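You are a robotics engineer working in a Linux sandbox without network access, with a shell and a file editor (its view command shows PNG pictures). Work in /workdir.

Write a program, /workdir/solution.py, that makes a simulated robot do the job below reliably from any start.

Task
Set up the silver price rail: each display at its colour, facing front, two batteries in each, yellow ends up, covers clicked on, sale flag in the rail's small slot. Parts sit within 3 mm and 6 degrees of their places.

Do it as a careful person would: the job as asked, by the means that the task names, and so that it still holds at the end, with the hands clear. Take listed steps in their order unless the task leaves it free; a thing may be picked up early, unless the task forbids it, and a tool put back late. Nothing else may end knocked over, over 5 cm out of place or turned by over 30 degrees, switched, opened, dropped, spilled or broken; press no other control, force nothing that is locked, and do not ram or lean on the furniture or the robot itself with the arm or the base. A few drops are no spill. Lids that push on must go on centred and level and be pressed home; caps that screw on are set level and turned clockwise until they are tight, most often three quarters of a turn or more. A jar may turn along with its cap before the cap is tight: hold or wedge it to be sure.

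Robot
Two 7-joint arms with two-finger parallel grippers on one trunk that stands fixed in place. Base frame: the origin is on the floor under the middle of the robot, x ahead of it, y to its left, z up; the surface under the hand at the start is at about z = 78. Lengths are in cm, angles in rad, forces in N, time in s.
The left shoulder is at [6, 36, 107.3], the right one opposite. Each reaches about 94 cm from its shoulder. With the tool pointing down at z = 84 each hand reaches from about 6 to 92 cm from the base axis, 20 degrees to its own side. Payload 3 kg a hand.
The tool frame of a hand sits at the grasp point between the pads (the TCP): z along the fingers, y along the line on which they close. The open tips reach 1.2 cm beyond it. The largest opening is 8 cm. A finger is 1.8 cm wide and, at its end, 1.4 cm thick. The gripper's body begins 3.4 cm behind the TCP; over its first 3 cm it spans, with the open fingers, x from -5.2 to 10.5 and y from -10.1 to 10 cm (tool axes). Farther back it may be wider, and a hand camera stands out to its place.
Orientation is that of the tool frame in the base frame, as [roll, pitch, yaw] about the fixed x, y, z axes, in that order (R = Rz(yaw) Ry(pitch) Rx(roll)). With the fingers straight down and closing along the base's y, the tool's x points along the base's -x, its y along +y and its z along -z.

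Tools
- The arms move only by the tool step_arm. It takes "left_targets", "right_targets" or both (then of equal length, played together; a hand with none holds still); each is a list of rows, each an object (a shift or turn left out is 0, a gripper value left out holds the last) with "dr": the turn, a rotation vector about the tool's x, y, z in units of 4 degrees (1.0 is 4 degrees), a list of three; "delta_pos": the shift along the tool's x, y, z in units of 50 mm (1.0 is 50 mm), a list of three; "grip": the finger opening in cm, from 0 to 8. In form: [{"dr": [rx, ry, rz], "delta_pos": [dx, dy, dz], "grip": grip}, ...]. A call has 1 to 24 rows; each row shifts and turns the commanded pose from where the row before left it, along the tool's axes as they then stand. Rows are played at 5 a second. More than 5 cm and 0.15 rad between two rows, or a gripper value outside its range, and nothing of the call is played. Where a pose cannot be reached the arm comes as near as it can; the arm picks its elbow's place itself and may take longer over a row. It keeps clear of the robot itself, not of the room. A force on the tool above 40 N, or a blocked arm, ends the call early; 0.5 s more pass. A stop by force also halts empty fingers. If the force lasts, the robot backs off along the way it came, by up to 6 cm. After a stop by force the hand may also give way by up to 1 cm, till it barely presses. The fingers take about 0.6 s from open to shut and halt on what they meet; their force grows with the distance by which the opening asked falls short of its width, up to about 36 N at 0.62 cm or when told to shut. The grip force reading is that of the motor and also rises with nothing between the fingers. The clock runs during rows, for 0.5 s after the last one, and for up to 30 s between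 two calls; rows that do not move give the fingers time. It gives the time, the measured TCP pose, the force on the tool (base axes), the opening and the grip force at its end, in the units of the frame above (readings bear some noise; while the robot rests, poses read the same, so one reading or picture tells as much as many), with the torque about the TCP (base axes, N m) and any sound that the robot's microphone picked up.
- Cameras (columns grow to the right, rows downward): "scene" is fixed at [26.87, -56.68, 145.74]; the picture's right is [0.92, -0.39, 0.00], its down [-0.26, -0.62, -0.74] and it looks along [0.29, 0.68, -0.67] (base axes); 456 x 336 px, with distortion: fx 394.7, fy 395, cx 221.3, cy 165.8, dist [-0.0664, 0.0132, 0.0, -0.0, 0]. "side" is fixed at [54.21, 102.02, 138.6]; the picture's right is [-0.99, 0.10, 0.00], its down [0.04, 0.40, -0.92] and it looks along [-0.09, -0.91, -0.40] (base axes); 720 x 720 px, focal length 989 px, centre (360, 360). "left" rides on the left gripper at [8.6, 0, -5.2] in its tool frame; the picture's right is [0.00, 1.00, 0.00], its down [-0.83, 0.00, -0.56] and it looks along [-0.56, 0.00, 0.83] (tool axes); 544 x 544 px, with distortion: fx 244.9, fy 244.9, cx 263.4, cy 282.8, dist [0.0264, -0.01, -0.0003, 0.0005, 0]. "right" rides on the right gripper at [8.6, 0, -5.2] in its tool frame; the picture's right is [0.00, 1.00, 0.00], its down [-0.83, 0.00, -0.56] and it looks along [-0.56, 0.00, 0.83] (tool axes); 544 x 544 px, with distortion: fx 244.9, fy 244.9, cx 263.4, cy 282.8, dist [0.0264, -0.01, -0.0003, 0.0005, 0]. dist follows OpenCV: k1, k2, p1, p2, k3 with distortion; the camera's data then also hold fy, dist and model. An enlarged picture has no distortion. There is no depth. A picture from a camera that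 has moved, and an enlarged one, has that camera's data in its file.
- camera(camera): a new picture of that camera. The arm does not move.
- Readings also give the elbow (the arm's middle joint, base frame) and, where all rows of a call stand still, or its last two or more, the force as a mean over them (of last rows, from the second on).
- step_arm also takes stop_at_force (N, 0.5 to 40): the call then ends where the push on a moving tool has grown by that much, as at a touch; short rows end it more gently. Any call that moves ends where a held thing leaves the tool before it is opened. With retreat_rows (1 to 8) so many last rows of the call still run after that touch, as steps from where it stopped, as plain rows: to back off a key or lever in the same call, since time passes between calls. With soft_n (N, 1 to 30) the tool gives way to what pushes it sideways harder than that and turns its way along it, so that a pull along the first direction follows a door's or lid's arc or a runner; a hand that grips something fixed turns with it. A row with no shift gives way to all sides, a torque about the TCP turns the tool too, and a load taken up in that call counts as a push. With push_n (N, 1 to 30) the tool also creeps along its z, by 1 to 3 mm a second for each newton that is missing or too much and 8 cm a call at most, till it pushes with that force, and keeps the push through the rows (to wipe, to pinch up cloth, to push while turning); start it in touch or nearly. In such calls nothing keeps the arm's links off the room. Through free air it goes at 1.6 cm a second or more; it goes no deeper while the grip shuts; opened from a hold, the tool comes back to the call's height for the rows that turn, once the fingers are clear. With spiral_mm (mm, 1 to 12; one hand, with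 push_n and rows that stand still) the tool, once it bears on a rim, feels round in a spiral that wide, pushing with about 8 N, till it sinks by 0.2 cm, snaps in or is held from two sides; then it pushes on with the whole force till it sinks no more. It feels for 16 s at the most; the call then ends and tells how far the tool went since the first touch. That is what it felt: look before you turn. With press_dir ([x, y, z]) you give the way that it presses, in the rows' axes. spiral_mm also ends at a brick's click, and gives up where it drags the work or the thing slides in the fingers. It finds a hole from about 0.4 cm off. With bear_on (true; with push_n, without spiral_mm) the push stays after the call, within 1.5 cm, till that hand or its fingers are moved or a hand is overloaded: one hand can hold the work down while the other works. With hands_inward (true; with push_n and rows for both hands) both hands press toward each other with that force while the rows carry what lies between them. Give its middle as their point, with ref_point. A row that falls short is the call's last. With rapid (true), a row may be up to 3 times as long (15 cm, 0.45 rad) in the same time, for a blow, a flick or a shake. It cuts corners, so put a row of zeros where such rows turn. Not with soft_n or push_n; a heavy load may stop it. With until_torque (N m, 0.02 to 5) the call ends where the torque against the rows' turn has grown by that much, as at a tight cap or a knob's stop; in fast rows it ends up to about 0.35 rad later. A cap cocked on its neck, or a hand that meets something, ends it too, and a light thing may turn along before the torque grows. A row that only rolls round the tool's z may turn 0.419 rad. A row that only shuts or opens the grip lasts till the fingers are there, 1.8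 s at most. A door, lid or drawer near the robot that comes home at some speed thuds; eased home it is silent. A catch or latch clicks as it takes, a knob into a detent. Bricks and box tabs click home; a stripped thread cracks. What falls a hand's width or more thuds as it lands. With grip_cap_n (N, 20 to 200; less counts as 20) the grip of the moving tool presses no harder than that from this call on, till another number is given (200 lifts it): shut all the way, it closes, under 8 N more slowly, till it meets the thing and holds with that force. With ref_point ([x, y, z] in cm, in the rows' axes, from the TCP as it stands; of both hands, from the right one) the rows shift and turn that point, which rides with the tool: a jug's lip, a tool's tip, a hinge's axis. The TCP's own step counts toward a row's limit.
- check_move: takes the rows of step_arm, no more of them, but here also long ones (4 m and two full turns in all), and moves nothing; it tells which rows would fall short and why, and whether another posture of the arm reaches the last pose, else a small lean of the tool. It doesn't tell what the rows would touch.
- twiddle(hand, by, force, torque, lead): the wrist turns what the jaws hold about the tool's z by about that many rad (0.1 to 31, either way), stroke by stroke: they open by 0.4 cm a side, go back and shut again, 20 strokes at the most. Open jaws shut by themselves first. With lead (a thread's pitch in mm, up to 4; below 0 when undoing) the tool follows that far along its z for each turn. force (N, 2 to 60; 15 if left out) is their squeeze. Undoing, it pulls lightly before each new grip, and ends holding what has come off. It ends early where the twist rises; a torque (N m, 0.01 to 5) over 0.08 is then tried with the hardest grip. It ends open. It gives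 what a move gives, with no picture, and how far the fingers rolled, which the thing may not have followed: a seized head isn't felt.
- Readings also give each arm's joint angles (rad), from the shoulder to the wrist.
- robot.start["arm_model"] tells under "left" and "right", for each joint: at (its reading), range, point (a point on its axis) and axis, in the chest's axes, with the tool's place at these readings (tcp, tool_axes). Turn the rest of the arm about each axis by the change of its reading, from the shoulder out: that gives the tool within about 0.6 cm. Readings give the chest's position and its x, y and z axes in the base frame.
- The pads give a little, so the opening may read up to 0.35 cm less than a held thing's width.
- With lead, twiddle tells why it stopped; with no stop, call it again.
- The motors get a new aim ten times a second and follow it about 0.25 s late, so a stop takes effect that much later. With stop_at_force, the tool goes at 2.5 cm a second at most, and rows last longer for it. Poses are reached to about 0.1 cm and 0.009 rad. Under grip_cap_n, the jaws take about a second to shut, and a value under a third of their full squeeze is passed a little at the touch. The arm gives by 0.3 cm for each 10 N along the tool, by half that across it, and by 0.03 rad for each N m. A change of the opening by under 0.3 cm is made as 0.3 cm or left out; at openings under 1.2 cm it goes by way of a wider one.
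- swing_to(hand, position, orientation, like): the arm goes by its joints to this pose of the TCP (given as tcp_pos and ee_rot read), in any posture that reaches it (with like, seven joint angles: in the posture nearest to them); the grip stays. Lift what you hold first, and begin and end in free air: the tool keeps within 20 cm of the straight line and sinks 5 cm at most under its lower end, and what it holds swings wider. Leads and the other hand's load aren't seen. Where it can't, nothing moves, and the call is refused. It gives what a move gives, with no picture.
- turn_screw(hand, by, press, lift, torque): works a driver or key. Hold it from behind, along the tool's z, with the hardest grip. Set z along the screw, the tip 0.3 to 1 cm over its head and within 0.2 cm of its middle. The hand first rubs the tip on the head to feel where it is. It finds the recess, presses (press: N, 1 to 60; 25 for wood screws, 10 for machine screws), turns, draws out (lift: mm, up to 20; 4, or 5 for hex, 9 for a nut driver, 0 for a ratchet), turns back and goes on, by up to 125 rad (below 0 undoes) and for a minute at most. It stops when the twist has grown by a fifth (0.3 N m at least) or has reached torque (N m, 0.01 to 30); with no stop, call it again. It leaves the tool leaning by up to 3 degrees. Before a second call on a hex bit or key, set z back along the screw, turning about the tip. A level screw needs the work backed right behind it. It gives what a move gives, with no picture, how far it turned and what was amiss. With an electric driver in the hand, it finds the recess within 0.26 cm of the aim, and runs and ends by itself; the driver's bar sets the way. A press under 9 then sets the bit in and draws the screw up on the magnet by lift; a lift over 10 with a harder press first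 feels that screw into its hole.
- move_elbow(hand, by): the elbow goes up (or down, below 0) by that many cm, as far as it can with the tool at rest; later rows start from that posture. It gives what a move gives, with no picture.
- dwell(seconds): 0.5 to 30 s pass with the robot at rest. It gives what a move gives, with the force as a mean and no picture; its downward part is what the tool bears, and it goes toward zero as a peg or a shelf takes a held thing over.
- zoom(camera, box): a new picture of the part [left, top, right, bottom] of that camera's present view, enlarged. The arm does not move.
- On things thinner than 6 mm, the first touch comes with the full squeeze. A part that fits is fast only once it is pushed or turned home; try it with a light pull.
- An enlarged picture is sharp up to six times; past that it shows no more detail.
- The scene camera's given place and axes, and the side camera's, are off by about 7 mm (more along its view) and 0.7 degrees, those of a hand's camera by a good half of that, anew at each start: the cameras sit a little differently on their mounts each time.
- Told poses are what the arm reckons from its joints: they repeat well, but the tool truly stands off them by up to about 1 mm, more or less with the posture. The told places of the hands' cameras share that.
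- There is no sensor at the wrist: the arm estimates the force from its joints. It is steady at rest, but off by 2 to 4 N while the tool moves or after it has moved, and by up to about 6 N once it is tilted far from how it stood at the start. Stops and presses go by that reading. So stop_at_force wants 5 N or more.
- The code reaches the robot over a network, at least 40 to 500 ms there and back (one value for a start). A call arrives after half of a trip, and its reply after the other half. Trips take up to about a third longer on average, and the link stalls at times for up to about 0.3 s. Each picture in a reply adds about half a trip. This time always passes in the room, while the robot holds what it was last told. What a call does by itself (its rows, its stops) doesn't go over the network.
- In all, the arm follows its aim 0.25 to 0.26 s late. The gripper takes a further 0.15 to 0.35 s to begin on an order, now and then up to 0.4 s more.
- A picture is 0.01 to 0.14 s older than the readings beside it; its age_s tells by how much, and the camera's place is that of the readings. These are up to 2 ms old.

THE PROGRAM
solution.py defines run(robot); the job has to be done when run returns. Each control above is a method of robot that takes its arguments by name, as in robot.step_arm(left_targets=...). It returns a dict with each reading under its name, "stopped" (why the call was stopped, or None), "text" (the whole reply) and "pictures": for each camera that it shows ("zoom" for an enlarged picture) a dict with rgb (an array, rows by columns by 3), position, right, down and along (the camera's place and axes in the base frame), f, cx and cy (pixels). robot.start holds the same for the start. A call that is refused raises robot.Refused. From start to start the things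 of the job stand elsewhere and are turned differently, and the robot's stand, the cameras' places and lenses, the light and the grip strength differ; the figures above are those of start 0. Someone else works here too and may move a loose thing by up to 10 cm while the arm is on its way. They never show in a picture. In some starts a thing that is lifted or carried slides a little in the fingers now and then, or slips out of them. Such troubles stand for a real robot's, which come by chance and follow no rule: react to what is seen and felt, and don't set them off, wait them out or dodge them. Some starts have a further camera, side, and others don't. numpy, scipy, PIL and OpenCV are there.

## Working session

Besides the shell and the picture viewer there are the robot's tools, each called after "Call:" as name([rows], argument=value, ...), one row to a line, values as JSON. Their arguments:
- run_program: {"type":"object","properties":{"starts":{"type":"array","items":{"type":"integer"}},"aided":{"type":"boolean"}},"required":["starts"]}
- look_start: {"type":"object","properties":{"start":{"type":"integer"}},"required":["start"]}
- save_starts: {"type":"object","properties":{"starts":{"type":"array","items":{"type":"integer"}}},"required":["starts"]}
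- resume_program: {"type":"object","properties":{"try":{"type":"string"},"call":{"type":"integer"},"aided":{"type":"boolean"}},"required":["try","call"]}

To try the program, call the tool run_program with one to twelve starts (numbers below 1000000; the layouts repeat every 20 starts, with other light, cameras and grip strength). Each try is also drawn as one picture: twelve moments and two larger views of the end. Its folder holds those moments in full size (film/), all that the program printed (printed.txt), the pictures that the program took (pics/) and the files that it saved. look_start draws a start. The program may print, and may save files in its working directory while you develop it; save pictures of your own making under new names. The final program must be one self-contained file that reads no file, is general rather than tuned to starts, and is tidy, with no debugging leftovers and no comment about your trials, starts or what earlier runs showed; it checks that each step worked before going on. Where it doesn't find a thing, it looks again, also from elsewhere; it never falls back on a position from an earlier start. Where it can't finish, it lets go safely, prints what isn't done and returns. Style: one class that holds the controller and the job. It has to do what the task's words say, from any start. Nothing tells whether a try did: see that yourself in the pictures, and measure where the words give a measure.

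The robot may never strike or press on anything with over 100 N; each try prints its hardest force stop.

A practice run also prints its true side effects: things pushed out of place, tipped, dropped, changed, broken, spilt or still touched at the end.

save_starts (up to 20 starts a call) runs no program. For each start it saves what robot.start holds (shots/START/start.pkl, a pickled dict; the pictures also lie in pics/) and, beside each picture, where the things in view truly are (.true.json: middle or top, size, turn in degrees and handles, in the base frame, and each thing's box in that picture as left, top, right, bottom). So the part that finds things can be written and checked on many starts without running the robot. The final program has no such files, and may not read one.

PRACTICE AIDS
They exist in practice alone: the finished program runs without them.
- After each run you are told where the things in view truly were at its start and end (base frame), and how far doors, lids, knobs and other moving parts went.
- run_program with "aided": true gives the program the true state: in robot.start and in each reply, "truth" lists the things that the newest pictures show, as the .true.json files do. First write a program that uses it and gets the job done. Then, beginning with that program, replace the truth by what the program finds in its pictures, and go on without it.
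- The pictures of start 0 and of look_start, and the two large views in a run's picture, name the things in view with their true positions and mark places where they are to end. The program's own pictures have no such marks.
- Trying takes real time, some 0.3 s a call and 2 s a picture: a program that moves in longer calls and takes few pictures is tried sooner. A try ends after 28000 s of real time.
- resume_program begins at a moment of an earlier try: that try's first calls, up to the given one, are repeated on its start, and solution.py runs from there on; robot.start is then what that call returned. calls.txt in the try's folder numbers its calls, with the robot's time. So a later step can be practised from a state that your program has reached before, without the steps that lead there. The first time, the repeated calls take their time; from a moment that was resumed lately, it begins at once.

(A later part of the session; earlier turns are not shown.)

Call:
run_program(starts=[204,205,206,207,208,209,218,219,224,225])

```text
start 204: the program ran to its end; ended at 523 s after 313 calls; force stops 0; side effects: none; picture: runs/051_start204/film.png
truly, at the start (base frame, cm): price display middle [53.5, 9.1, 82.0], turned -90.0 degrees; battery middle [53.0, -11.0, 81.9], turned -90.0 degrees; battery middle [53.0, -15.5, 81.9], turned -90.0 degrees; price display middle [53.5, -2.3, 82.0], turned -90.0 degrees; battery middle [53.0, -20.0, 81.9], turned -90.0 degrees; battery middle [48.0, -11.0, 81.9], turned -90.0 degrees; price display middle [53.5, 20.5, 82.0], turned -90.0 degrees; battery middle [48.0, -15.5, 81.9], turned -90.0 degrees; battery middle [48.0, -20.0, 81.9], turned -90.0 degrees; sale flag middle [61.8, -18.5, 83.6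], turned -90.0 degrees; battery cover middle [47.5, 9.1, 80.4], turned -90.0 degrees; battery cover middle [47.5, -2.3, 80.4], turned -90.0 degrees; battery cover middle [46.3, 18.7, 80.4], turned 44.0 degrees; parts board middle [55.3, 1.5, 79.6], turned -90.0 degrees; price rail middle [62.5, 6.0, 80.9], turned -90.0 degrees; delivery note middle [74.4, -15.0, 78.0], turned -95.0 degrees
truly, at the end (base frame, cm): price display middle [62.5, 18.4, 84.4], turned -90.0 degrees; battery middle [62.5, 16.4, 86.6], turned -91.0 degrees; battery middle [62.5, 6.5, 86.6], turned -48.0 degrees; price display middle [62.5, 8.5, 84.4], turned -90.0 degrees; battery middle [62.5, -3.5, 86.6], turned -90.0 degrees; battery middle [62.5, 20.4, 86.6], turned -44.0 degrees; price display middle [62.5, -1.5, 84.4], turned -90.0 degrees; battery middle [62.5, 10.5, 86.6], turned -45.0 degrees; battery middle [62.5, 0.5, 86.6], turned -45.0 degrees; sale flag middle [62.6, -9.0, 85.8], turned -90.0 degrees; battery cover middle [62.5, 8.5, 88.2], turned -90.0 degrees; battery cover middle [62.5, -1.5, 88.2], turned -90.0 degrees; battery cover middle [62.5, 18.4, 88.2], turned 90.0 degrees
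truly, parts that move: right bench drawer slides from 0 (shut) to 380 (open) mm: 0 at the start, 0 to 0 on the way, 0 at the end
The price rail is set up.

start 205: the program ran to its end; ended at 569 s after 317 calls; force stops 0; side effects: none; picture: runs/051_start205/film.png
truly, at the start (base frame, cm): price display middle [48.5, 19.1, 82.0], turned -90.0 degrees; battery middle [48.0, -1.0, 81.9], turned -90.0 degrees; battery middle [48.0, -5.5, 81.9], turned -90.0 degrees; price display middle [48.5, 7.7, 82.0], turned -90.0 degrees; battery middle [48.0, -10.0, 81.9], turned -90.0 degrees; battery middle [43.0, -1.0, 81.9], turned -90.0 degrees; price display middle [48.5, 30.5, 82.0], turned -90.0 degrees; battery middle [43.0, -5.5, 81.9], turned -90.0 degrees; battery middle [43.0, -10.0, 81.9], turned -90.0 degrees; sale flag middle [56.8, -8.5, 83.6], turned -90.0 degrees; battery cover middle [42.5, 19.1, 80.4], turned -90.0 degrees; battery cover middle [42.5, 7.7, 80.4], turned -90.0 degrees; battery cover middle [42.5, 30.5, 80.4], turned -90.0 degrees; delivery note middle [69.4, -5.0, 78.0], turned -95.0 degrees; ink pad middle [83.4, -6.0, 78.8], turned 0.0 degrees; spray bottle trigger middle [84.8, 17.1, 100.5], turned to -0.0 degrees (shut 0.0, open 20.0)
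truly, at the end (base frame, cm): price display middle [57.5, 28.5, 84.4], turned -90.0 degrees; battery middle [57.5, 26.5, 86.6], turned -90.0 degrees; battery middle [57.5, 16.5, 86.6], turned -45.0 degrees; price display middle [57.5, 18.5, 84.4], turned -90.0 degrees; battery middle [57.5, 6.5, 86.6], turned -44.0 degrees; battery middle [57.5, 30.4, 86.6], turned -45.0 degrees; price display middle [57.5, 8.5, 84.4], turned -90.0 degrees; battery middle [57.5, 20.5, 86.6], turned -44.0 degrees; battery middle [57.5, 10.5, 86.6], turned -44.0 degrees; sale flag middle [57.5, 1.0, 85.8], turned -90.0 degrees; battery cover middle [57.5, 18.5, 88.2], turned -90.0 degrees; battery cover middle [57.5, 8.5, 88.2], turned -90.0 degrees; battery cover middle [57.5, 28.5, 88.2], turned -90.0 degrees
truly, parts that move: spray bottle trigger turns from 0 (shut) to 20 (open) degrees: -0 at the start, -0 to -0 on the way, -0 at the end; right bench drawer slides from 0 (shut) to 380 (open) mm: 0 at the start, 0 to 0 on the way, 0 at the end
The price rail is set up.

start 206: the program ran to its end; ended at 817 s after 449 calls; force stops 0; side effects: none; picture: runs/051_start206/film.png
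truly, at the start (base frame, cm): price display middle [48.5, 19.1, 82.0], turned -90.0 degrees; battery middle [48.0, -1.0, 81.9], turned -90.0 degrees; battery middle [48.0, -5.5, 81.9], turned -90.0 degrees; price display middle [48.5, 7.7, 82.0], turned -90.0 degrees; battery middle [48.0, -10.0, 81.9], turned -90.0 degrees; battery middle [43.0, -1.0, 81.9], turned -90.0 degrees; price display middle [48.5, 30.5, 82.0], turned -90.0 degrees; battery middle [43.0, -5.5, 81.9], turned -90.0 degrees; battery middle [43.0, -10.0, 81.9], turned -90.0 degrees; sale flag middle [56.8, -8.5, 83.6], turned -90.0 degrees; battery cover middle [40.9, 21.1, 80.4], turned -26.0 degrees; battery cover middle [43.1, 6.1, 80.4], turned -108.0 degrees; battery cover middle [42.5, 30.5, 80.4], turned -90.0 degrees; parts board middle [50.3, 11.5, 79.6], turned -90.0 degrees; price rail middle [57.5, 16.0, 80.9], turned -90.0 degrees; delivery note middle [69.4, -5.0, 78.0], turned -95.0 degrees
truly, at the end (base frame, cm): price display middle [57.5, 28.5, 84.4], turned -90.0 degrees; battery middle [57.4, 26.5, 86.6], turned -89.0 degrees; battery middle [57.5, 16.5, 86.6], turned -46.0 degrees; price display middle [57.5, 18.5, 84.4], turned -90.0 degrees; battery middle [57.4, 6.6, 86.6], turned -45.0 degrees; battery middle [57.5, 30.4, 86.6], turned -45.0 degrees; price display middle [57.5, 8.5, 84.4], turned -90.0 degrees; battery middle [57.5, 20.5, 86.6], turned -146.0 degrees; battery middle [57.5, 10.6, 86.6], turned -57.0 degrees; sale flag middle [57.6, 1.0, 85.8], turned -90.0 degrees; battery cover middle [57.5, 18.5, 88.2], turned -90.0 degrees; battery cover middle [57.5, 8.5, 88.2], turned -90.0 degrees; battery cover middle [57.5, 28.5, 88.2], turned -90.0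 degrees
truly, parts that move: spray bottle trigger turns from 0 (shut) to 20 (open) degrees: -0 at the start, -0 to -0 on the way, -0 at the end; right bench drawer slides from 0 (shut) to 380 (open) mm: 0 at the start, 0 to 0 on the way, 0 at the end
The price rail is set up.

start 207: the program ran to its end; ended at 507 s after 314 calls; force stops 0; side effects: none; picture: runs/051_start207/film.png
truly, at the start (base frame, cm): price display middle [63.5, 4.1, 82.0], turned -90.0 degrees; battery middle [63.0, -16.0, 81.9], turned -90.0 degrees; battery middle [63.0, -20.5, 81.9], turned -90.0 degrees; price display middle [63.5, -7.3, 82.0], turned -90.0 degrees; battery middle [63.0, -25.0, 81.9], turned -90.0 degrees; battery middle [58.0, -16.0, 81.9], turned -90.0 degrees; price display middle [63.5, 15.5, 82.0], turned -90.0 degrees; battery middle [58.0, -20.5, 81.9], turned -90.0 degrees; battery middle [58.0, -25.0, 81.9], turned -90.0 degrees; sale flag middle [71.8, -23.5, 83.6], turned -90.0 degrees; battery cover middle [57.5, 4.1, 80.4], turned -90.0 degrees; battery cover middle [58.0, -10.0, 80.4], turned 83.0 degrees; battery cover middle [57.5, 15.5, 80.4], turned -90.0 degrees; price rail middle [72.5, 1.0, 80.9], turned -90.0 degrees; sample cup middle [89.0, 15.5, 80.9], turned -90.0 degrees; parts board middle [65.2, -3.5, 79.6], turned -90.0 degrees
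truly, at the end (base frame, cm): price display middle [72.5, 13.5, 84.4], turned -90.0 degrees; battery middle [72.5, 11.5, 86.6], turned -91.0 degrees; battery middle [72.6, 1.5, 86.6], turned -89.0 degrees; price display middle [72.5, 3.5, 84.4], turned -90.0 degrees; battery middle [72.5, -8.5, 86.6], turned -90.0 degrees; battery middle [72.5, 15.5, 86.6], turned -46.0 degrees; price display middle [72.5, -6.5, 84.4], turned -90.0 degrees; battery middle [72.5, 5.5, 86.6], turned -86.0 degrees; battery middle [72.5, -4.5, 86.6], turned -90.0 degrees; sale flag middle [72.5, -14.0, 85.8], turned -90.0 degrees; battery cover middle [72.5, 3.5, 88.2], turned -90.0 degrees; battery cover middle [72.5, -6.5, 88.2], turned 91.0 degrees; battery cover middle [72.5, 13.5, 88.2], turned -90.0 degrees
The price rail is set up.

start 208: the program ran to its end; ended at 520 s after 314 calls; force stops 0; side effects: none; picture: runs/051_start208/film.png
truly, at the start (base frame, cm): price display middle [53.5, 14.1, 82.0], turned -90.0 degrees; battery middle [53.0, -6.0, 81.9], turned -90.0 degrees; battery middle [53.0, -10.5, 81.9], turned -90.0 degrees; price display middle [53.5, 2.7, 82.0], turned -90.0 degrees; battery middle [53.0, -15.0, 81.9], turned -90.0 degrees; battery middle [48.0, -6.0, 81.9], turned -90.0 degrees; price display middle [53.5, 25.5, 82.0], turned -90.0 degrees; battery middle [48.0, -10.5, 81.9], turned -90.0 degrees; battery middle [48.0, -15.0, 81.9], turned -90.0 degrees; sale flag middle [61.8, -13.5, 83.6], turned -90.0 degrees; battery cover middle [47.5, 14.1, 80.4], turned -90.0 degrees; battery cover middle [47.5, 2.7, 80.4], turned -90.0 degrees; battery cover middle [47.8, 28.0, 80.4], turned 79.0 degrees; parts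 board middle [55.3, 6.5, 79.6], turned -90.0 degrees; price rail middle [62.5, 11.0, 80.9], turned -90.0 degrees; delivery note middle [74.4, -10.0, 78.0], turned -95.0 degrees
truly, at the end (base frame, cm): price display middle [62.5, 23.5, 84.4], turned -90.0 degrees; battery middle [62.4, 21.6, 86.6], turned -90.0 degrees; battery middle [62.5, 11.5, 86.6], turned -45.0 degrees; price display middle [62.5, 13.5, 84.4], turned -90.0 degrees; battery middle [62.5, 1.5, 86.6], turned -45.0 degrees; battery middle [62.5, 25.6, 86.6], turned -45.0 degrees; price display middle [62.5, 3.5, 84.4], turned -90.0 degrees; battery middle [62.5, 15.5, 86.6], turned -45.0 degrees; battery middle [62.5, 5.6, 86.6], turned -44.0 degrees; sale flag middle [62.6, -4.0, 85.8], turned -90.0 degrees; battery cover middle [62.5, 13.5, 88.2], turned -90.0 degrees; battery cover middle [62.5, 3.5, 88.2], turned -90.0 degrees; battery cover middle [62.5, 23.5, 88.2], turned 90.0 degrees
truly, parts that move: spray bottle trigger turns from 0 (shut) to 20 (open) degrees: -0 at the start, -0 to -0 on the way, -0 at the end; right bench drawer slides from 0 (shut) to 380 (open) mm: 0 at the start, 0 to 0 on the way, 0 at the end
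The price rail is set up.

start 209: the program ran to its end; ended at 695 s after 343 calls; force stops 0; side effects: none; picture: runs/051_start209/film.png
truly, at the start (base frame, cm): price display middle [58.5, 4.1, 82.0], turned -90.0 degrees; battery middle [58.0, -16.0, 81.9], turned -90.0 degrees; battery middle [58.0, -20.5, 81.9], turned -90.0 degrees; price display middle [58.5, -7.3, 82.0], turned -90.0 degrees; battery middle [58.0, -25.0, 81.9], turned -90.0 degrees; battery middle [53.0, -16.0, 81.9], turned -90.0 degrees; price display middle [58.5, 15.5, 82.0], turned -90.0 degrees; battery middle [53.0, -20.5, 81.9], turned -90.0 degrees; battery middle [53.0, -25.0, 81.9], turned -90.0 degrees; sale flag middle [66.8, -23.5, 83.6], turned -90.0 degrees; battery cover middle [52.5, 4.1, 80.4], turned -90.0 degrees; battery cover middle [52.5, -7.3, 80.4], turned -90.0 degrees; battery cover middle [51.0, 16.1, 80.4], turned 151.0 degrees; sample cup middle [84.0, 15.5, 80.9], turned -90.0 degrees; price rail middle [67.5, 1.0, 80.9], turned -90.0 degrees; sponge middle [79.0, 5.5, 79.6]
truly, at the end (base frame, cm): price display middle [67.5, 13.5, 84.4], turned -90.0 degrees; battery middle [67.6, 11.5, 86.6], turned -85.0 degrees; battery middle [67.5, 1.5, 86.6], turned -89.0 degrees; price display middle [67.5, 3.5, 84.4], turned -90.0 degrees; battery middle [67.6, -8.5, 86.6], turned -90.0 degrees; battery middle [67.6, 15.5, 86.6], turned -46.0 degrees; price display middle [67.5, -6.5, 84.4], turned -90.0 degrees; battery middle [67.5, 5.4, 86.6], turned -90.0 degrees; battery middle [67.6, -4.5, 86.6], turned -79.0 degrees; sale flag middle [67.5, -14.0, 85.8], turned -90.0 degrees; battery cover middle [67.5, 3.5, 88.2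], turned -90.0 degrees; battery cover middle [67.5, -6.5, 88.2], turned -90.0 degrees; battery cover middle [67.5, 13.5, 88.2], turned 90.0 degrees
truly, parts that move: right bench drawer slides from 0 (shut) to 380 (open) mm: 0 at the start, 0 to 0 on the way, 0 at the end
The price rail is set up.

start 218: the program ran to its end; ended at 480 s after 311 calls; force stops 0; side effects: none; picture: runs/051_start218/film.png
truly, at the start (base frame, cm): price display middle [58.5, 14.1, 82.0], turned -90.0 degrees; battery middle [58.0, -6.0, 81.9], turned -90.0 degrees; battery middle [58.0, -10.5, 81.9], turned -90.0 degrees; price display middle [58.5, 2.7, 82.0], turned -90.0 degrees; battery middle [58.0, -15.0, 81.9], turned -90.0 degrees; battery middle [53.0, -6.0, 81.9], turned -90.0 degrees; price display middle [58.5, 25.5, 82.0], turned -90.0 degrees; battery middle [53.0, -10.5, 81.9], turned -90.0 degrees; battery middle [53.0, -15.0, 81.9], turned -90.0 degrees; sale flag middle [66.8, -13.5, 83.6], turned -90.0 degrees; battery cover middle [52.5, 14.1, 80.4], turned -90.0 degrees; battery cover middle [52.5, 2.7, 80.4], turned -90.0 degrees; battery cover middle [52.5, 25.5, 80.4], turned -90.0 degrees; parts board middle [60.3, 6.5, 79.6], turned -90.0 degrees; delivery note middle [79.4, -10.0, 78.0], turned -95.0 degrees; price rail middle [67.5, 11.0, 80.9], turned -90.0 degrees
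truly, at the end (base frame, cm): price display middle [67.5, 23.5, 84.4], turned -90.0 degrees; battery middle [67.5, 21.5, 86.6], turned -90.0 degrees; battery middle [67.5, 11.5, 86.6], turned -45.0 degrees; price display middle [67.5, 13.5, 84.4], turned -90.0 degrees; battery middle [67.5, 1.5, 86.6], turned -45.0 degrees; battery middle [67.5, 25.4, 86.6], turned -42.0 degrees; price display middle [67.5, 3.5, 84.4], turned -90.0 degrees; battery middle [67.5, 15.5, 86.6], turned -45.0 degrees; battery middle [67.5, 5.5, 86.6], turned -45.0 degrees; sale flag middle [67.6, -4.0, 85.8], turned -90.0 degrees; battery cover middle [67.5, 13.5, 88.2], turned -90.0 degrees; battery cover middle [67.5, 3.5, 88.2], turned -90.0 degrees; battery cover middle [67.5, 23.5, 88.2], turned -90.0 degrees
truly, parts that move: right bench drawer slides from 0 (shut) to 380 (open) mm: 0 at the start, 0 to 0 on the way, 0 at the end
The price rail is set up.

start 219: the program ran to its end; ended at 488 s after 315 calls; force stops 0; side effects: none; picture: runs/051_start219/film.png
truly, at the start (base frame, cm): price display middle [48.5, 14.1, 82.0], turned -90.0 degrees; battery middle [48.0, -6.0, 81.9], turned -90.0 degrees; battery middle [48.0, -10.5, 81.9], turned -90.0 degrees; price display middle [48.5, 2.7, 82.0], turned -90.0 degrees; battery middle [48.0, -15.0, 81.9], turned -90.0 degrees; battery middle [43.0, -6.0, 81.9], turned -90.0 degrees; price display middle [48.5, 25.5, 82.0], turned -90.0 degrees; battery middle [43.0, -10.5, 81.9], turned -90.0 degrees; battery middle [43.0, -15.0, 81.9], turned -90.0 degrees; sale flag middle [56.8, -13.5, 83.6], turned -90.0 degrees; battery cover middle [42.5, 14.1, 80.4], turned -90.0 degrees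; battery cover middle [42.5, 2.7, 80.4], turned -90.0 degrees; battery cover middle [42.5, 25.5, 80.4], turned -90.0 degrees; sample cup middle [74.0, 25.5, 80.9], turned -90.0 degrees; parts board middle [50.3, 6.5, 79.6], turned -90.0 degrees; delivery note middle [69.4, -10.0, 78.0], turned -95.0 degrees
truly, at the end (base frame, cm): price display middle [57.6, 23.5, 84.4], turned -90.0 degrees; battery middle [57.6, 21.5, 86.6], turned -96.0 degrees; battery middle [57.5, 11.5, 86.6], turned -45.0 degrees; price display middle [57.5, 13.5, 84.4], turned -90.0 degrees; battery middle [57.6, 1.5, 86.6], turned -45.0 degrees; battery middle [57.6, 25.4, 86.6], turned -45.0 degrees; price display middle [57.5, 3.5, 84.4], turned -90.0 degrees; battery middle [57.5, 15.6, 86.6], turned -45.0 degrees; battery middle [57.6, 5.5, 86.6], turned -45.0 degrees; sale flag middle [57.5, -4.0, 85.8], turned -90.0 degrees; battery cover middle [57.5, 13.5, 88.2], turned -90.0 degrees; battery cover middle [57.5, 3.5, 88.2], turned -90.0 degrees; battery cover middle [57.6, 23.5, 88.2], turned -90.0 degrees
truly, parts that move: right bench drawer slides from 0 (shut) to 380 (open) mm: 0 at the start, 0 to 0 on the way, 0 at the end
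The price rail is set up.

start 224: the program ran to its end; ended at 489 s after 310 calls; force stops 0; side effects: none; picture: runs/051_start224/film.png
truly, at the start (base frame, cm): price display middle [53.5, 9.1, 82.0], turned -90.0 degrees; battery middle [53.0, -11.0, 81.9], turned -90.0 degrees; battery middle [53.0, -15.5, 81.9], turned -90.0 degrees; price display middle [53.5, -2.3, 82.0], turned -90.0 degrees; battery middle [53.0, -20.0, 81.9], turned -90.0 degrees; battery middle [48.0, -11.0, 81.9], turned -90.0 degrees; price display middle [53.5, 20.5, 82.0], turned -90.0 degrees; battery middle [48.0, -15.5, 81.9], turned -90.0 degrees; battery middle [48.0, -20.0, 81.9], turned -90.0 degrees; sale flag middle [61.8, -18.5, 83.6], turned -90.0 degrees; battery cover middle [47.5, 9.1, 80.4], turned -90.0 degrees; battery cover middle [47.5, -2.3, 80.4], turned -90.0 degrees; battery cover middle [46.3, 18.7, 80.4], turned 44.0 degrees; parts board middle [55.3, 1.5, 79.6], turned -90.0 degrees; price rail middle [62.5, 6.0, 80.9], turned -90.0 degrees; delivery note middle [74.4, -15.0, 78.0], turned -95.0 degrees
truly, at the end (base frame, cm): price display middle [62.5, 18.5, 84.4], turned -90.0 degrees; battery middle [62.5, 16.5, 86.6], turned -93.0 degrees; battery middle [62.6, 6.5, 86.6], turned -46.0 degrees; price display middle [62.5, 8.5, 84.4], turned -90.0 degrees; battery middle [62.6, -3.5, 86.6], turned -90.0 degrees; battery middle [62.6, 20.5, 86.6], turned -46.0 degrees; price display middle [62.5, -1.5, 84.4], turned -90.0 degrees; battery middle [62.6, 10.5, 86.6], turned -46.0 degrees; battery middle [62.5, 0.5, 86.6], turned -45.0 degrees; sale flag middle [62.4, -9.0, 85.8], turned -90.0 degrees; battery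 cover middle [62.5, 8.5, 88.2], turned -90.0 degrees; battery cover middle [62.5, -1.5, 88.2], turned -90.0 degrees; battery cover middle [62.5, 18.5, 88.2], turned 90.0 degrees
truly, parts that move: right bench drawer slides from 0 (shut) to 380 (open) mm: 0 at the start, 0 to 0 on the way, 0 at the end
The price rail is set up.

start 225: the program ran to its end; ended at 495 s after 304 calls; force stops 0; side effects: none; picture: runs/051_start225/film.png
truly, at the start (base frame, cm): price display middle [48.5, 19.1, 82.0], turned -90.0 degrees; battery middle [48.0, -1.0, 81.9], turned -90.0 degrees; battery middle [48.0, -5.5, 81.9], turned -90.0 degrees; price display middle [48.5, 7.7, 82.0], turned -90.0 degrees; battery middle [48.0, -10.0, 81.9], turned -90.0 degrees; battery middle [43.0, -1.0, 81.9], turned -90.0 degrees; price display middle [48.5, 30.5, 82.0], turned -90.0 degrees; battery middle [43.0, -5.5, 81.9], turned -90.0 degrees; battery middle [43.0, -10.0, 81.9], turned -90.0 degrees; sale flag middle [56.8, -8.5, 83.6], turned -90.0 degrees; battery cover middle [42.5, 19.1, 80.4], turned -90.0 degrees; battery cover middle [42.5, 7.7, 80.4], turned -90.0 degrees; battery cover middle [42.5, 30.5, 80.4], turned -90.0 degrees; crumpled paper middle [68.1, 9.5, 79.6]; delivery note middle [69.4, -5.0, 78.0], turned -95.0 degrees; spray bottle trigger middle [84.8, 17.1, 100.5], turned to -0.0 degrees (shut 0.0, open 20.0)
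truly, at the end (base frame, cm): price display middle [57.5, 28.5, 84.4], turned -90.0 degrees; battery middle [57.5, 26.4, 86.6], turned -90.0 degrees; battery middle [57.4, 16.5, 86.6], turned -38.0 degrees; price display middle [57.5, 18.5, 84.4], turned -90.0 degrees; battery middle [57.5, 6.5, 86.6], turned -44.0 degrees; battery middle [57.5, 30.4, 86.6], turned -45.0 degrees; price display middle [57.5, 8.5, 84.4], turned -90.0 degrees; battery middle [57.5, 20.5, 86.6], turned -45.0 degrees; battery middle [57.5, 10.5, 86.6], turned -34.0 degrees; sale flag middle [57.5, 1.0, 85.8], turned -90.0 degrees; battery cover middle [57.5, 18.5, 88.2], turned -90.0 degrees; battery cover middle [57.5, 8.5, 88.2], turned -90.0 degrees; battery cover middle [57.5, 28.5, 88.2], turned -90.0 degrees
truly, parts that move: spray bottle trigger turns from 0 (shut) to 20 (open) degrees: -0 at the start, -0 to -0 on the way, -0 at the end; right bench drawer slides from 0 (shut) to 380 (open) mm: 0 at the start, 0 to 0 on the way, 0 at the end
The price rail is set up.
```

```bash
cd /workdir; diff <(cat dev/src/*.py) solution.py && echo same; cp solution.py dev/solution_051.py; ls runs/051_start206 runs/051_start206/film
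```

```text
same
runs/051_start206:
calls.txt
film
film.png
pics
printed.txt
solution.py

runs/051_start206/film:
00_0s.png
01_24s.png
02_79s.png
03_115s.png
04_148s.png
05_192s.png
06_241s.png
07_307s.png
08_393s.png
09_554s.png
10_687s.png
11_817s.png
```

View /workdir/runs/051_start206/film.png

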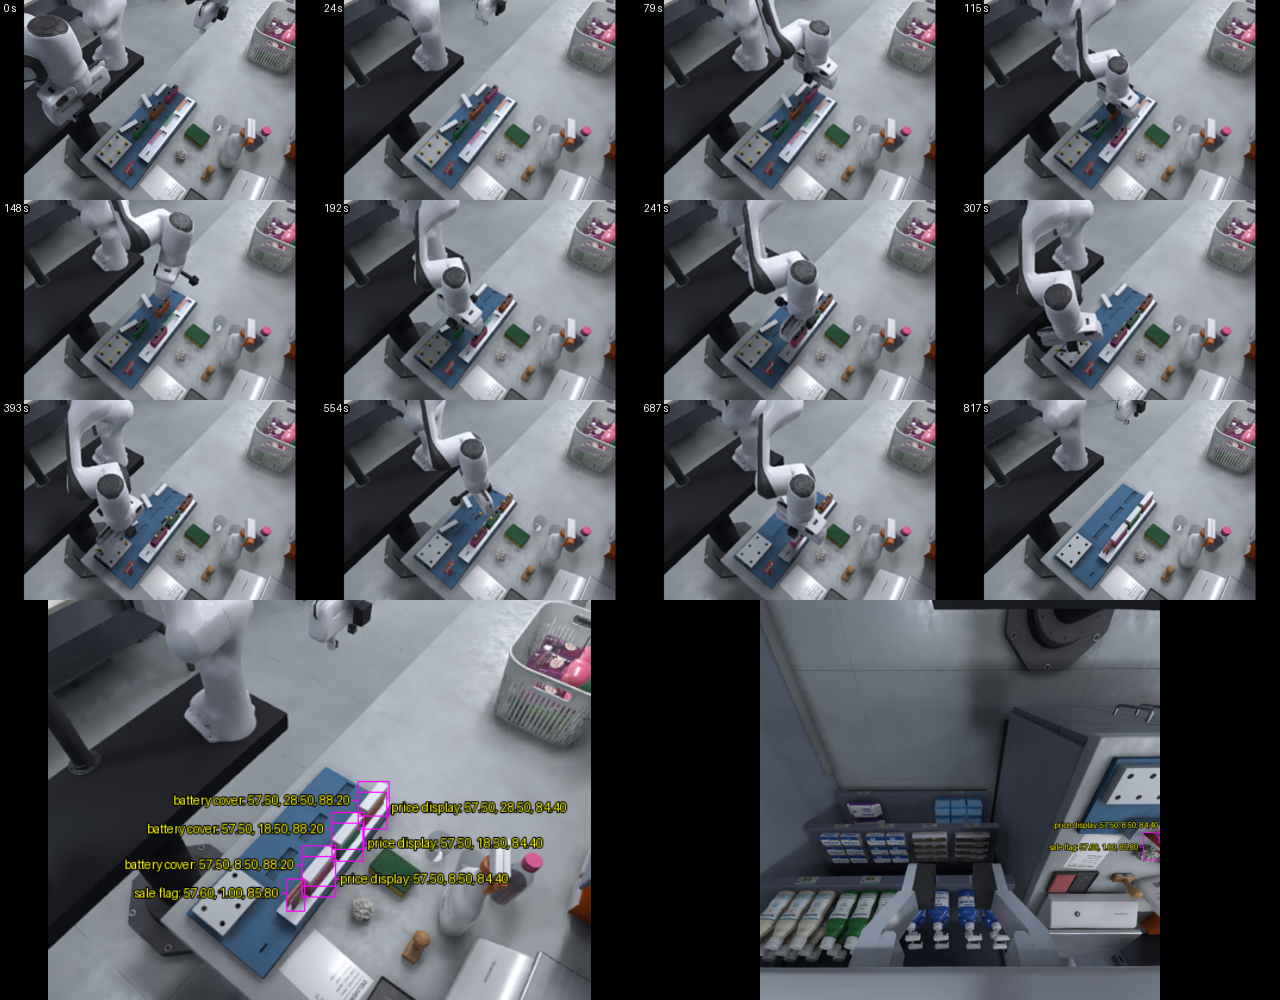

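```bash
cd /workdir/runs; for s in 0 2 5 6 7 10; do echo "== $s"; cat 050_start$s/printed.txt | cut -c1-2200; done
```

```text
== 0
dL0- DROP@33 [-9. 13. 14.] refind@34 [-8.5 12.7  1.8] up1.0; dL1; dL0- DROP@79 [-5.  9. 14.] refind@80 [-6.4  7.3  1.9] up1.0; dL1; dL1; bR0- DROP@142 [ -9. -26.  12.] refind@143 [ -9.5 -26.1   1.1] up1.0; bR1; bR0- DROP@185 [-14. -26.  13.] refind@186 [ -8.8 -29.8  -2.3] up-0.0; bR0- DROP@206 [ -9. -22.  11.] refind@207 [ -9.5 -21.5   1.1] up1.0; bR1; bR1; bR0- DROP@271 [ -9. -14.  13.] refind@272 [ -8.9 -14.6   0.8] up1.0; bR1; bL1; bR1 pass@340 ok nofit bat M145 0.64 pass@353 ok; cR0- DROP@388 [-12. -10.  11.] refind@389 [-15.4 -10.9  -0.5] up1.0; cR1; cR0- DROP@432 [-15.   3.  10.] refind@433 [-9.4  3.1 -0.8] up-0.8; cL0- DROP@454 [-14.  14.  11.] refind@455 [-11.1  14.   -0.4] up-0.0; NOPLAN shove@469 [50.37  7.46]>[52.53  8.12] l z[ 0.  0. -1.] swing_to@541 swing_to@605 swing_to@615 refind@477 False up-0.8

GAVE UP cover a cover was lost
Stopped: The truth value of an array with more than one element is ambiguous. Use a.any() or a.all(). Not fitted: sale flag, cover, cover.
real 3181 cpu 360 pics 229
== 2
dL0- DROP@32 [-9. 15. 11.] refind@33 [-9.  14.4  1. ] up1.0; dL1; dL0- DROP@77 [-9.  3. 12.] refind@78 [-9.  3.  1.] up1.0; dR1; dR1; bR0- DROP@140 [ -9. -26.  10.] refind@141 [ -9.5 -26.    1.1] up1.0; bR1; bR1; bR0- DROP@202 [ -7. -14.  13.] refind@203 [ -8.  -16.5   2.6] up1.0; bR0- DROP@236 [-13. -17.  13.] refind@237 [-14.  -20.4   2.7] up1.0; bR1; bR1; bR0- NOPLAN refind@289 [ -9.5 -17.    1.1] up1.0; bR1; bR0- DROP@330 [-5. -8. 13.] refind@331 [-6.2 -9.7  0.8] up1.0; bR0- NOPLAN refind@343 [-6.3 -9.7  0.9] up1.0; bR0- NOPLAN refind@355 [-6.3 -9.7  0.8] up1.0; bR0- NOPLAN refind@367 [-6.3 -9.7  0.8] up1.0; bR0- NOPLAN refind@379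 [-6.2 -9.7  0.8] up1.0; bR0- NOPLAN refind@391 [-6.3 -9.7  0.8] up1.0; bR0- NOPLAN refind@405 [-6.3 -9.7  0.8] up1.0; 
GAVE UP battery 8 tries
Stopped: The truth value of an array with more than one element is ambiguous. Use a.any() or a.all(). Not fitted: sale flag, battery, cover, cover, cover.
real 2134 cpu 258 pics 165
== 5
dL1; dL0- DROP@55 [-7.  7. 14.] refind@56 [-7.8  4.9  1.8] up1.0; dL1; dL0- DROP@96 [-9. -8. 14.] refind@97 [-10.9  -8.3  -0.1] up0.4; dL0- NOPLAN shove@109 [46.61 15.39]>[46.59 12.59] l z[ 0.  0. -1.] refind@116 [-10.9  -8.4  -0. ] up0.4; dL0- NOPLAN shove@140 [46.57 15.34]>[46.57 12.54] l z[ 0.  0. -1.] refind@147 [-10.9  -8.4  -0.1] up0.4; dL0- NOPLAN shove@159 [46.55 15.34]>[46.55 12.54] l z[ 0.  0. -1.] refind@166 [-10.9  -8.4  -0. ] up0.4; dL0- NOPLAN shove@178 [46.55 15.33]>[46.55 12.53] l z[ 0.  0. -1.] refind@185 [-10.9  -8.4  -0.1] up0.4; dL0- NOPLAN shove@199 [46.56 15.32]>[46.56 12.52] l z[ 0.  0. -1.] refind@206 [-10.9  -8.4  -0. ] up0.4; dL0- NOPLAN shove@218 [46.55 15.32]>[46.55 12.52] l z[ 0.  0. -1.] refind@225 [-10.9  -8.4  -0. ] up0.4; dL0- NOPLAN shove@237 [46.53 15.32]>[46.53 12.52] l z[ 0.  0. -1.] refind@244 [-10.9  -8.4  -0. ] up0.4; 
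GAVE UP display 8 tries
Stopped: 8 tries. Not fitted: display, sale flag, battery, battery, battery, battery, battery, battery, cover, cover, cover.
real 1628 cpu 269 pics 90
== 6
dL1; dL1; dL0- DROP@76 [-9. -8. 14.] refind@77 [-9.1 -8.2  1. ] up1.0; dL1; bL1; bL1; bL1; bL1; bL0- DROP@200 [ -8. -13.  13.] refind@201 [ -9.7 -12.4  -1. ] up-0.0; bL1; bL0- NOPLAN shove@234 [49.08  6.07]>[47.39  6.1 ] l z[ 0.  0. -1.] refind@242 [-10.7 -13.   -1. ] up-0.0; bL1 pass@261 ok pass@274 ok; cL1; cL0- DROP@338 [-10.   4.  11.] refind@339 [-18.3   0.4  -0.8] up0.9 ERR[  0.05   0.06  -0.1    2.04  19.46 160.  ]; cL0- DROP@372 [-4. 13. 11.] refind@373 [-5.6 12.9 -0.6] up1.0; cL14- refind@488 [-18.3   0.5  -0.8] up-0.9; cL0- STOP@505  stop); the commanded pose is now the measured one nograsp@505 refind@506 [-18.3   0.5  -0.8] up-0.9; cL0- nograsp@525 LIMIT@527 (row 3: the arm would meet the other arm LIMIT@528 (row 1: the arm would meet the other arm LIMIT@529 (row 4: the arm would meet the other arm STOP@529  stop); the commanded pose is now the measured one LIMIT@531 (row 1: the arm would meet the other arm LIMIT@532 (row 1: the arm would meet the other arm LIMIT@534 (row 1: the arm would meet the other arm LIMIT@535 (row 1: the arm would meet the other arm LIMIT@537 (row 1: the arm would meet the other arm LIMIT@538 (row 1: the arm would meet the other arm LIMIT@540 (row 1: the arm would meet the other arm LIMIT@541 (row 1: the arm would meet the other arm LIMIT@543 (row 1: the arm would meet the other arm LIMIT@544 (row 1: the arm would meet the other arm refind@526 [-18.3   0.5  -0.9] up-0.9; cL1 pass@554 ok; cL0- NOPLAN shove@586 [51.04 22.94]>[51.52 28.52] l z[ 0.3   0.   -0.96] refind@594 [-5.5 18.  -0.6] up1.0; cL1; sL0- DROP@638 [ -1. -25.  18.] refind@639 [ -0.9 -24.6   2.6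] up1.0; sL1; The price rail is set up.
real 3113 cpu 290 pics 234
== 7
dR0- DROP@33 [-7.  6. 14.] refind@34 [-11.7  15.5   0.5] up-0.0; dR1; dL1; dL1 pass@98 ok pass@111 ok; bR0- DROP@153 [ -8. -24.  13.] refind@154 [ -9.1 -25.4   2.3] up1.0; bR1; bR1; bR0- DROP@217 [ -5. -13.  13.] refind@218 [ -6.5 -15.5   0.5] up1.0; bR1; bR0- DROP@258 [-15. -22.  12.] refind@259 [-15.3 -21.6   1.8] up0.9; bL1; bL1; bL1; cR1; cR1; cL0- DROP@398 [-8. 13. 11.] refind@399 [-10.3  13.8  -0.6] up1.0; cL0- NOPLAN shove@411 [59.88 18.12]>[64.7  18.01] l z[ 0.  0. -1.] refind@417 [-9.  13.9 -1. ] up1.0; cL0- NOPLAN shove@429 [65.86 18.2 ]>[62.62 18.66] l z[ 0.3   0.   -0.96] refind@435 [-9.1 14.  -1.1] up1.0; cL0- NOPLAN shove@447 [63.36  8.97]>[63.43 13.17] l z[ 0.  0. -1.] refind@453 [-9.1 14.5 -1.4] up1.0; cL0- NOPLAN shove@603 [61.13 12.16]>[64.37 11.71] l z[ 0.  0. -1.] refind@609 [-9.  14.4 -1.4] up1.0; cL0- NOPLAN shove@761 [65.96 12.16]>[61.66 11.94] l z[ 0.3   0.   -0.96] refind@767 [-9.2 14.3 -1.1] up0.9; cL0- NOPLAN shove@779 [63.37 21.32]>[63.38 18.52] l z[ 0.  0. -1.] refind@785 [-9.1 14.3 -1.2] up0.9; cL0- NOPLAN shove@797 [63.44  9.35]>[63.44 12.85] l z[ 0.  0. -1.] refind@803 [-9.  14.4 -1.1] up0.9; 
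GAVE UP cover 8 tries
Stopped: The truth value of an array with more than one element is ambiguous. Use a.any() or a.all(). Not fitted: sale flag, cover.
real 3787 cpu 507 pics 300
== 10
dL1; dL0- DROP@59 [-7.  6. 14.] refind@60 [-8.4  4.1  1.8] up1.0; dL1; dL1; bL0- DROP@121 [ -7. -21.  13.] refind@122 [ -8.4 -23.7   2.5] up1.0; bL1; bR0- SLIP@161 z86.28 refind@162 [-14.7 -26.    1.1] up1.0; bR1; bR1; bL0- DROP@227 [-10. -12.  13.] refind@228 [-11.2 -11.5  -1. ] up-0.0; bL1; bL0- DROP@269 [-11.  -9.  13.] refind@270 [-8.6 -7.6 -1.8] up-0.0; bL1 nofit bat M128 0.49 pass@291 ok; bL1 pass@326 ok pass@339 ok pass@352 ok; nofit cov M158 0.23 nograsp@380 swing_to@482 swing_to@506 refind@380 False up1.0

GAVE UP cover a cover was lost
cL0- DROP@524 [-15.   3.   9.] refind@525 [-12.9   2.8  -0.4] up-0.0; cL0- DROP@546 [-15.  15.  11.] refind@547 [-9.7 15.  -0.6] up-1.0; cL1- STOP@577  stop); the commanded pose is now the measured one STOP@579  stop); the commanded pose is now the measured one pass@566 ok slid 0.7 pass@579 ok refind@616 [0.  3.4 7.5] up1.0; cL1; cL0- NOPLAN shove@654 [50.39 27.94]>[46.67 27.19] l z[ 0.  0. -1.] refind@662 [-15.1   8.4  -0.5] up-1.0; cL1 pass@683 ok; sL0- DROP@722 [ -0. -18.  20.] refind@723 [ -4.8 -20.   -0.3] up0.2; sL1 pass@742 ok pass@755 ok; The price rail is set up.
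real 3604 cpu 370 pics 275
```

```bash
cd /workdir/dev; cat pc.py rep.py h.py t8.py ed.py; cat p5.py | head -40
```

```text
# pc.py run call,call,... : montage of the pictures taken at these calls
from rep import *
from mont import mont
R=Run(sys.argv[1]); want=list(map(int,sys.argv[2].split(',')))
ims=[]
for n,v in enumerate(R.V):
    if v['call'] in want:
        im=cv2.resize(cv2.imread(R.files[n]),(500,500)); cv2.putText(im,str(v['call']),(5,25),0,0.8,(0,255,255),2); ims.append(im)
mont(ims,'/tmp/a.png',3)
"""offline replay of a run's measurements: R=Run('018_start0'); s,thing,views,rec=R.case(162)"""
import glob,os
from off import *
from PIL import Image
SH={x.name:x for x in (BOARD,RAIL,DISPLAY,BATTERY,COVER,FLAG)}
class Run:
    def __init__(s,name):
        d='/workdir/runs/'+name; s.V,s.M,s.whites=pickle.load(open(d+'/log.pkl','rb'))[:3]
        f=sorted(glob.glob(d+'/pics/*.png'),key=lambda p:int(os.path.basename(p).split('_')[0]))
        f=[p for p in f if not os.path.basename(p).startswith('000')]
        s.files=[d+'/pics/000_left.png',d+'/pics/000_right.png']
        nstart=sum(v['call']==0 for v in s.V); s.files=s.files[:nstart]+f[len(f)-len(s.V)+nstart:]
        assert len(s.files)==len(s.V),(len(s.files),len(s.V))
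        s.cache={}
    def ctl(s):
        c=RailSetter.__new__(RailSetter); c.random=np.random.default_rng(0); c.whites=dict(s.whites); c.lenses={}; c.held=None; c.hand=None
        c.mounts={h:[] for h in SIDES}; c.tools={}; c.things=[]; c.rail=c.board=None
        return c
    def view(s,n):
        if n not in s.cache:
            v=s.V[n]; c=s.ctl(); h=v['hand']
            c.reply={h+'_width':v['width'],OTHER[h]+'_width':v.get('other',(0,8))[1]}; c.tools[OTHER[h]]=v.get('other',(tool_pose((36,-46*SIDES[h],110)),8))[0]; c.reading=lambda hand:v['tool']
            w=c.make_view(h,dict(v['pic'],rgb=np.array(Image.open(s.files[n]).convert('RGB'))))
            w.n=n; w.tool=v['tool']; w.truth=v['truth']; w.call=v['call']
            if len(s.cache)>14: s.cache.pop(next(iter(s.cache)))
            s.cache[n]=w
        return s.cache[n]
    def case(s,k):
        r=s.M[k]; c=s.ctl(); c.camera_errors=r['errors']; by={}
        def mk(sn):
            if sn[0] not in by:
                t=new_thing(SH[sn[1]],sn[2]); t.pose=sn[3]; by[sn[0]]=t
            return by[sn[0]]
        c.things=[mk(x) for x in r['things']]; th=mk(r['thing']); vs=[]
        for n in r['views']:
            w=s.view(n); v=s.V[n]; w.load=by.get(v['load']); w.load_boxes=v['load_boxes']; vs.append(w)
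        if len(c.things)>1: c.rail,c.board=c.things[:2]
        return c,th,vs,r
def true_pose(th,truth):
    T=[t for t in truth if t['name']==NAMES[th.shape.name]]
    return min(T,key=lambda t:norm(place(th.pose)-t['centre'])) if T else None

# harness: drops the next waiting part of a kind somewhere, then lets the program recover it
def drop(s,part,xy,yaw,tilt,height):
    while not s.pick(part,s.plan(part)): s.rise(); assert s.find_again(part)
    tool=tool_pose((0,0,0),yaw*SIDES[s.hand],tilt); pose=tool@part.in_tool
    spot=apply(s.rail.pose,(*xy,0)); tool[:3,3]=np.r_[spot[:2],height+abs(pose[2,:3])@part.shape.size/2]-place(pose)
    while s.clearance(tool,3+part.width,part)<0.3 or gap_between(s.solids(part,tool@part.in_tool),s.obstacles(part))<0.05: tool=raised(tool,0.2)
    s.travel(tool); s.feel(tool); s.held=None; s.grip(part.width+3); s.rise()
def lay(s,part,xy,yaw,roll=0):
    """stands a battery somewhere, tips it over toward yaw with the fingers"""
    while not s.pick(part,s.plan(part)): s.rise(); assert s.find_again(part)
    spot=apply(s.rail.pose,(*xy,0)); spot[2]=place(s.board.pose)[2]-0.2
    best=None
    for flip in (0,np.pi):
      for lean in (0.6,0.5,0.4):
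        way=np.array([np.cos(yaw),np.sin(yaw),0]); tool=frame(turn=np.cross(Z,way)*lean)@tool_pose((0,0,0),yaw+flip); pose=tool@part.in_tool
        tool[:3,3]=spot+Z*(0.15+abs(pose[2,:3])@part.shape.size/2)-way*1.0-place(pose)
        while s.clearance(tool,2+part.width,part)<0.2: tool=raised(tool,0.2)
        c=place(tool)[2]+0.2*strain(s.hand,tool)-3*lean
        if best is None or c<best[0]: best=c,tool
    tool=best[1]; s.travel(tool); s.feel(tool); s.held=None; s.grip(part.width+2); s.rise()
def scenario(s,stages):
    for kind,*args in DROPS:
        waiting=[p for p in stages[kind] if not p.fitted]
        part=min(waiting,key=lambda p:(lambda q:q.hold['cost']+10*q.passes if q else 99)(s.plan(p)))
        (drop if len(args)==4 else lay)(s,part,*args); print('\nDROP',kind,args[0],end=': '); note('DROP',kind,args[0],s.robot.n)
        if not s.find_again(part): print('LOST',*s.ev); return
        for _ in range(4):
            if not part.fitted:
                plan=s.plan(part); print(show(plan),end=' '); s.fit(part,plan)
Dev.assemble=scenario
# overlay with spots coloured by how they score
from rep import *
from mont import mont
def spots(c,th,v,size=600):
    im=draw(c,v,[th]); cam=c.camera(v); S=th.shape.spots; eye=apply(inv(th.pose),place(cam))
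    facing=((eye-S['point'])*S['faces'][:,0]).sum(1)>0; w=apply(th.pose,S['point']); px,d=c.project(cam,v.lens,w)
    seen=facing&(first_hit(place(cam),w-place(cam),c.screens(v,th))>0.97)&((px>0)&(px<543)).all(1)
    layer=c.scorer(th,[v]).__closure__
    looks=[x.cell_contents for x in layer if isinstance(x.cell_contents,list)][0][0][-1]
    by={}
    for p,l in zip(px[seen].round().astype(int),S['look'][seen]):
        f=float(looks[l-OWN,p[1],p[0]]); by.setdefault(int(l),[]).append(f)
        cv2.circle(im,tuple(p.tolist()),3,(255,255,0) if f>0.5 else (255,0,255),-1)
    print(th.shape.name,'r %.2f'%c.scorer(th,[v])(th.pose[None],blur=0.06)[0],{k:(len(x),round(np.mean(x),2)) for k,x in by.items()})
    return cv2.resize(im,(size,size))
if __name__=='__main__':
    R=Run(sys.argv[1]); ims=[]
    for k in sys.argv[2].split(','):
        k,*j=map(int,k.split(':')); c,th,vs,r=R.case(k)
        if r['pose'] is not None and len(sys.argv)<4: th.pose=r['pose']
        elif len(sys.argv)>3 and sys.argv[3]=='fit': th.pose=c.refine(th,c.climb(c.scorer(th,vs),th.pose,np.array(r['spread']),r['axes']),vs,np.array(r['spread']),r['axes'])
        ims.append(spots(c,th,vs[j[0] if j else -1],500))
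    mont(ims,'/tmp/a.png',3)
class F:
    """with F('src/x.py') as f: f.rep(a,b); f.between(a,b,new)"""
    def __init__(s,p): s.p='/workdir/dev/'+p
    def __enter__(s): s.s=open(s.p).read(); return s
    def __exit__(s,e,*a):
        if e is None: open(s.p,'w').write(s.s)
    def rep(s,a,b):
        assert a in s.s,a
        s.s=s.s.replace(a,b,1)
    def between(s,a,b,new):
        i=s.s.index(a); j=s.s.index(b,i) if b else len(s.s); s.s=s.s[:i]+new+s.s[j:]
# shove plans for covers
from p1 import *
c=load('../runs/021_start3/state_238.pkl')
part=[t for t in c.things if t.shape is COVER][1]
part.tries=1; z=place(c.board.pose)[2]-0.2
for x in (-3.7,-5,-6.5,-8,-10.5):
  for y,yaw in ((-7,0),(2,0.05),(11,0.3),(11,0)):
        p=apply(c.rail.pose,(x,y,0)); p[2]=z+1
        part.pose=frame(p,Z*yaw)
        if gap_between(c.solids(part),c.obstacles(part))<-0.1: continue
        if c.plan(part): print(x,y,'plan'); continue
        t=time.time(); r=c.plan_shove(part)
        print(x,y,yaw,*((r[0],*apply(inv(c.rail.pose),place(r[1][[0,-1]])),round(tool_yaw(r[1][0],r[0]),2),r[1][0,:3,2]) if r else [None]),'%.1f s'%(time.time()-t),flush=True)
```

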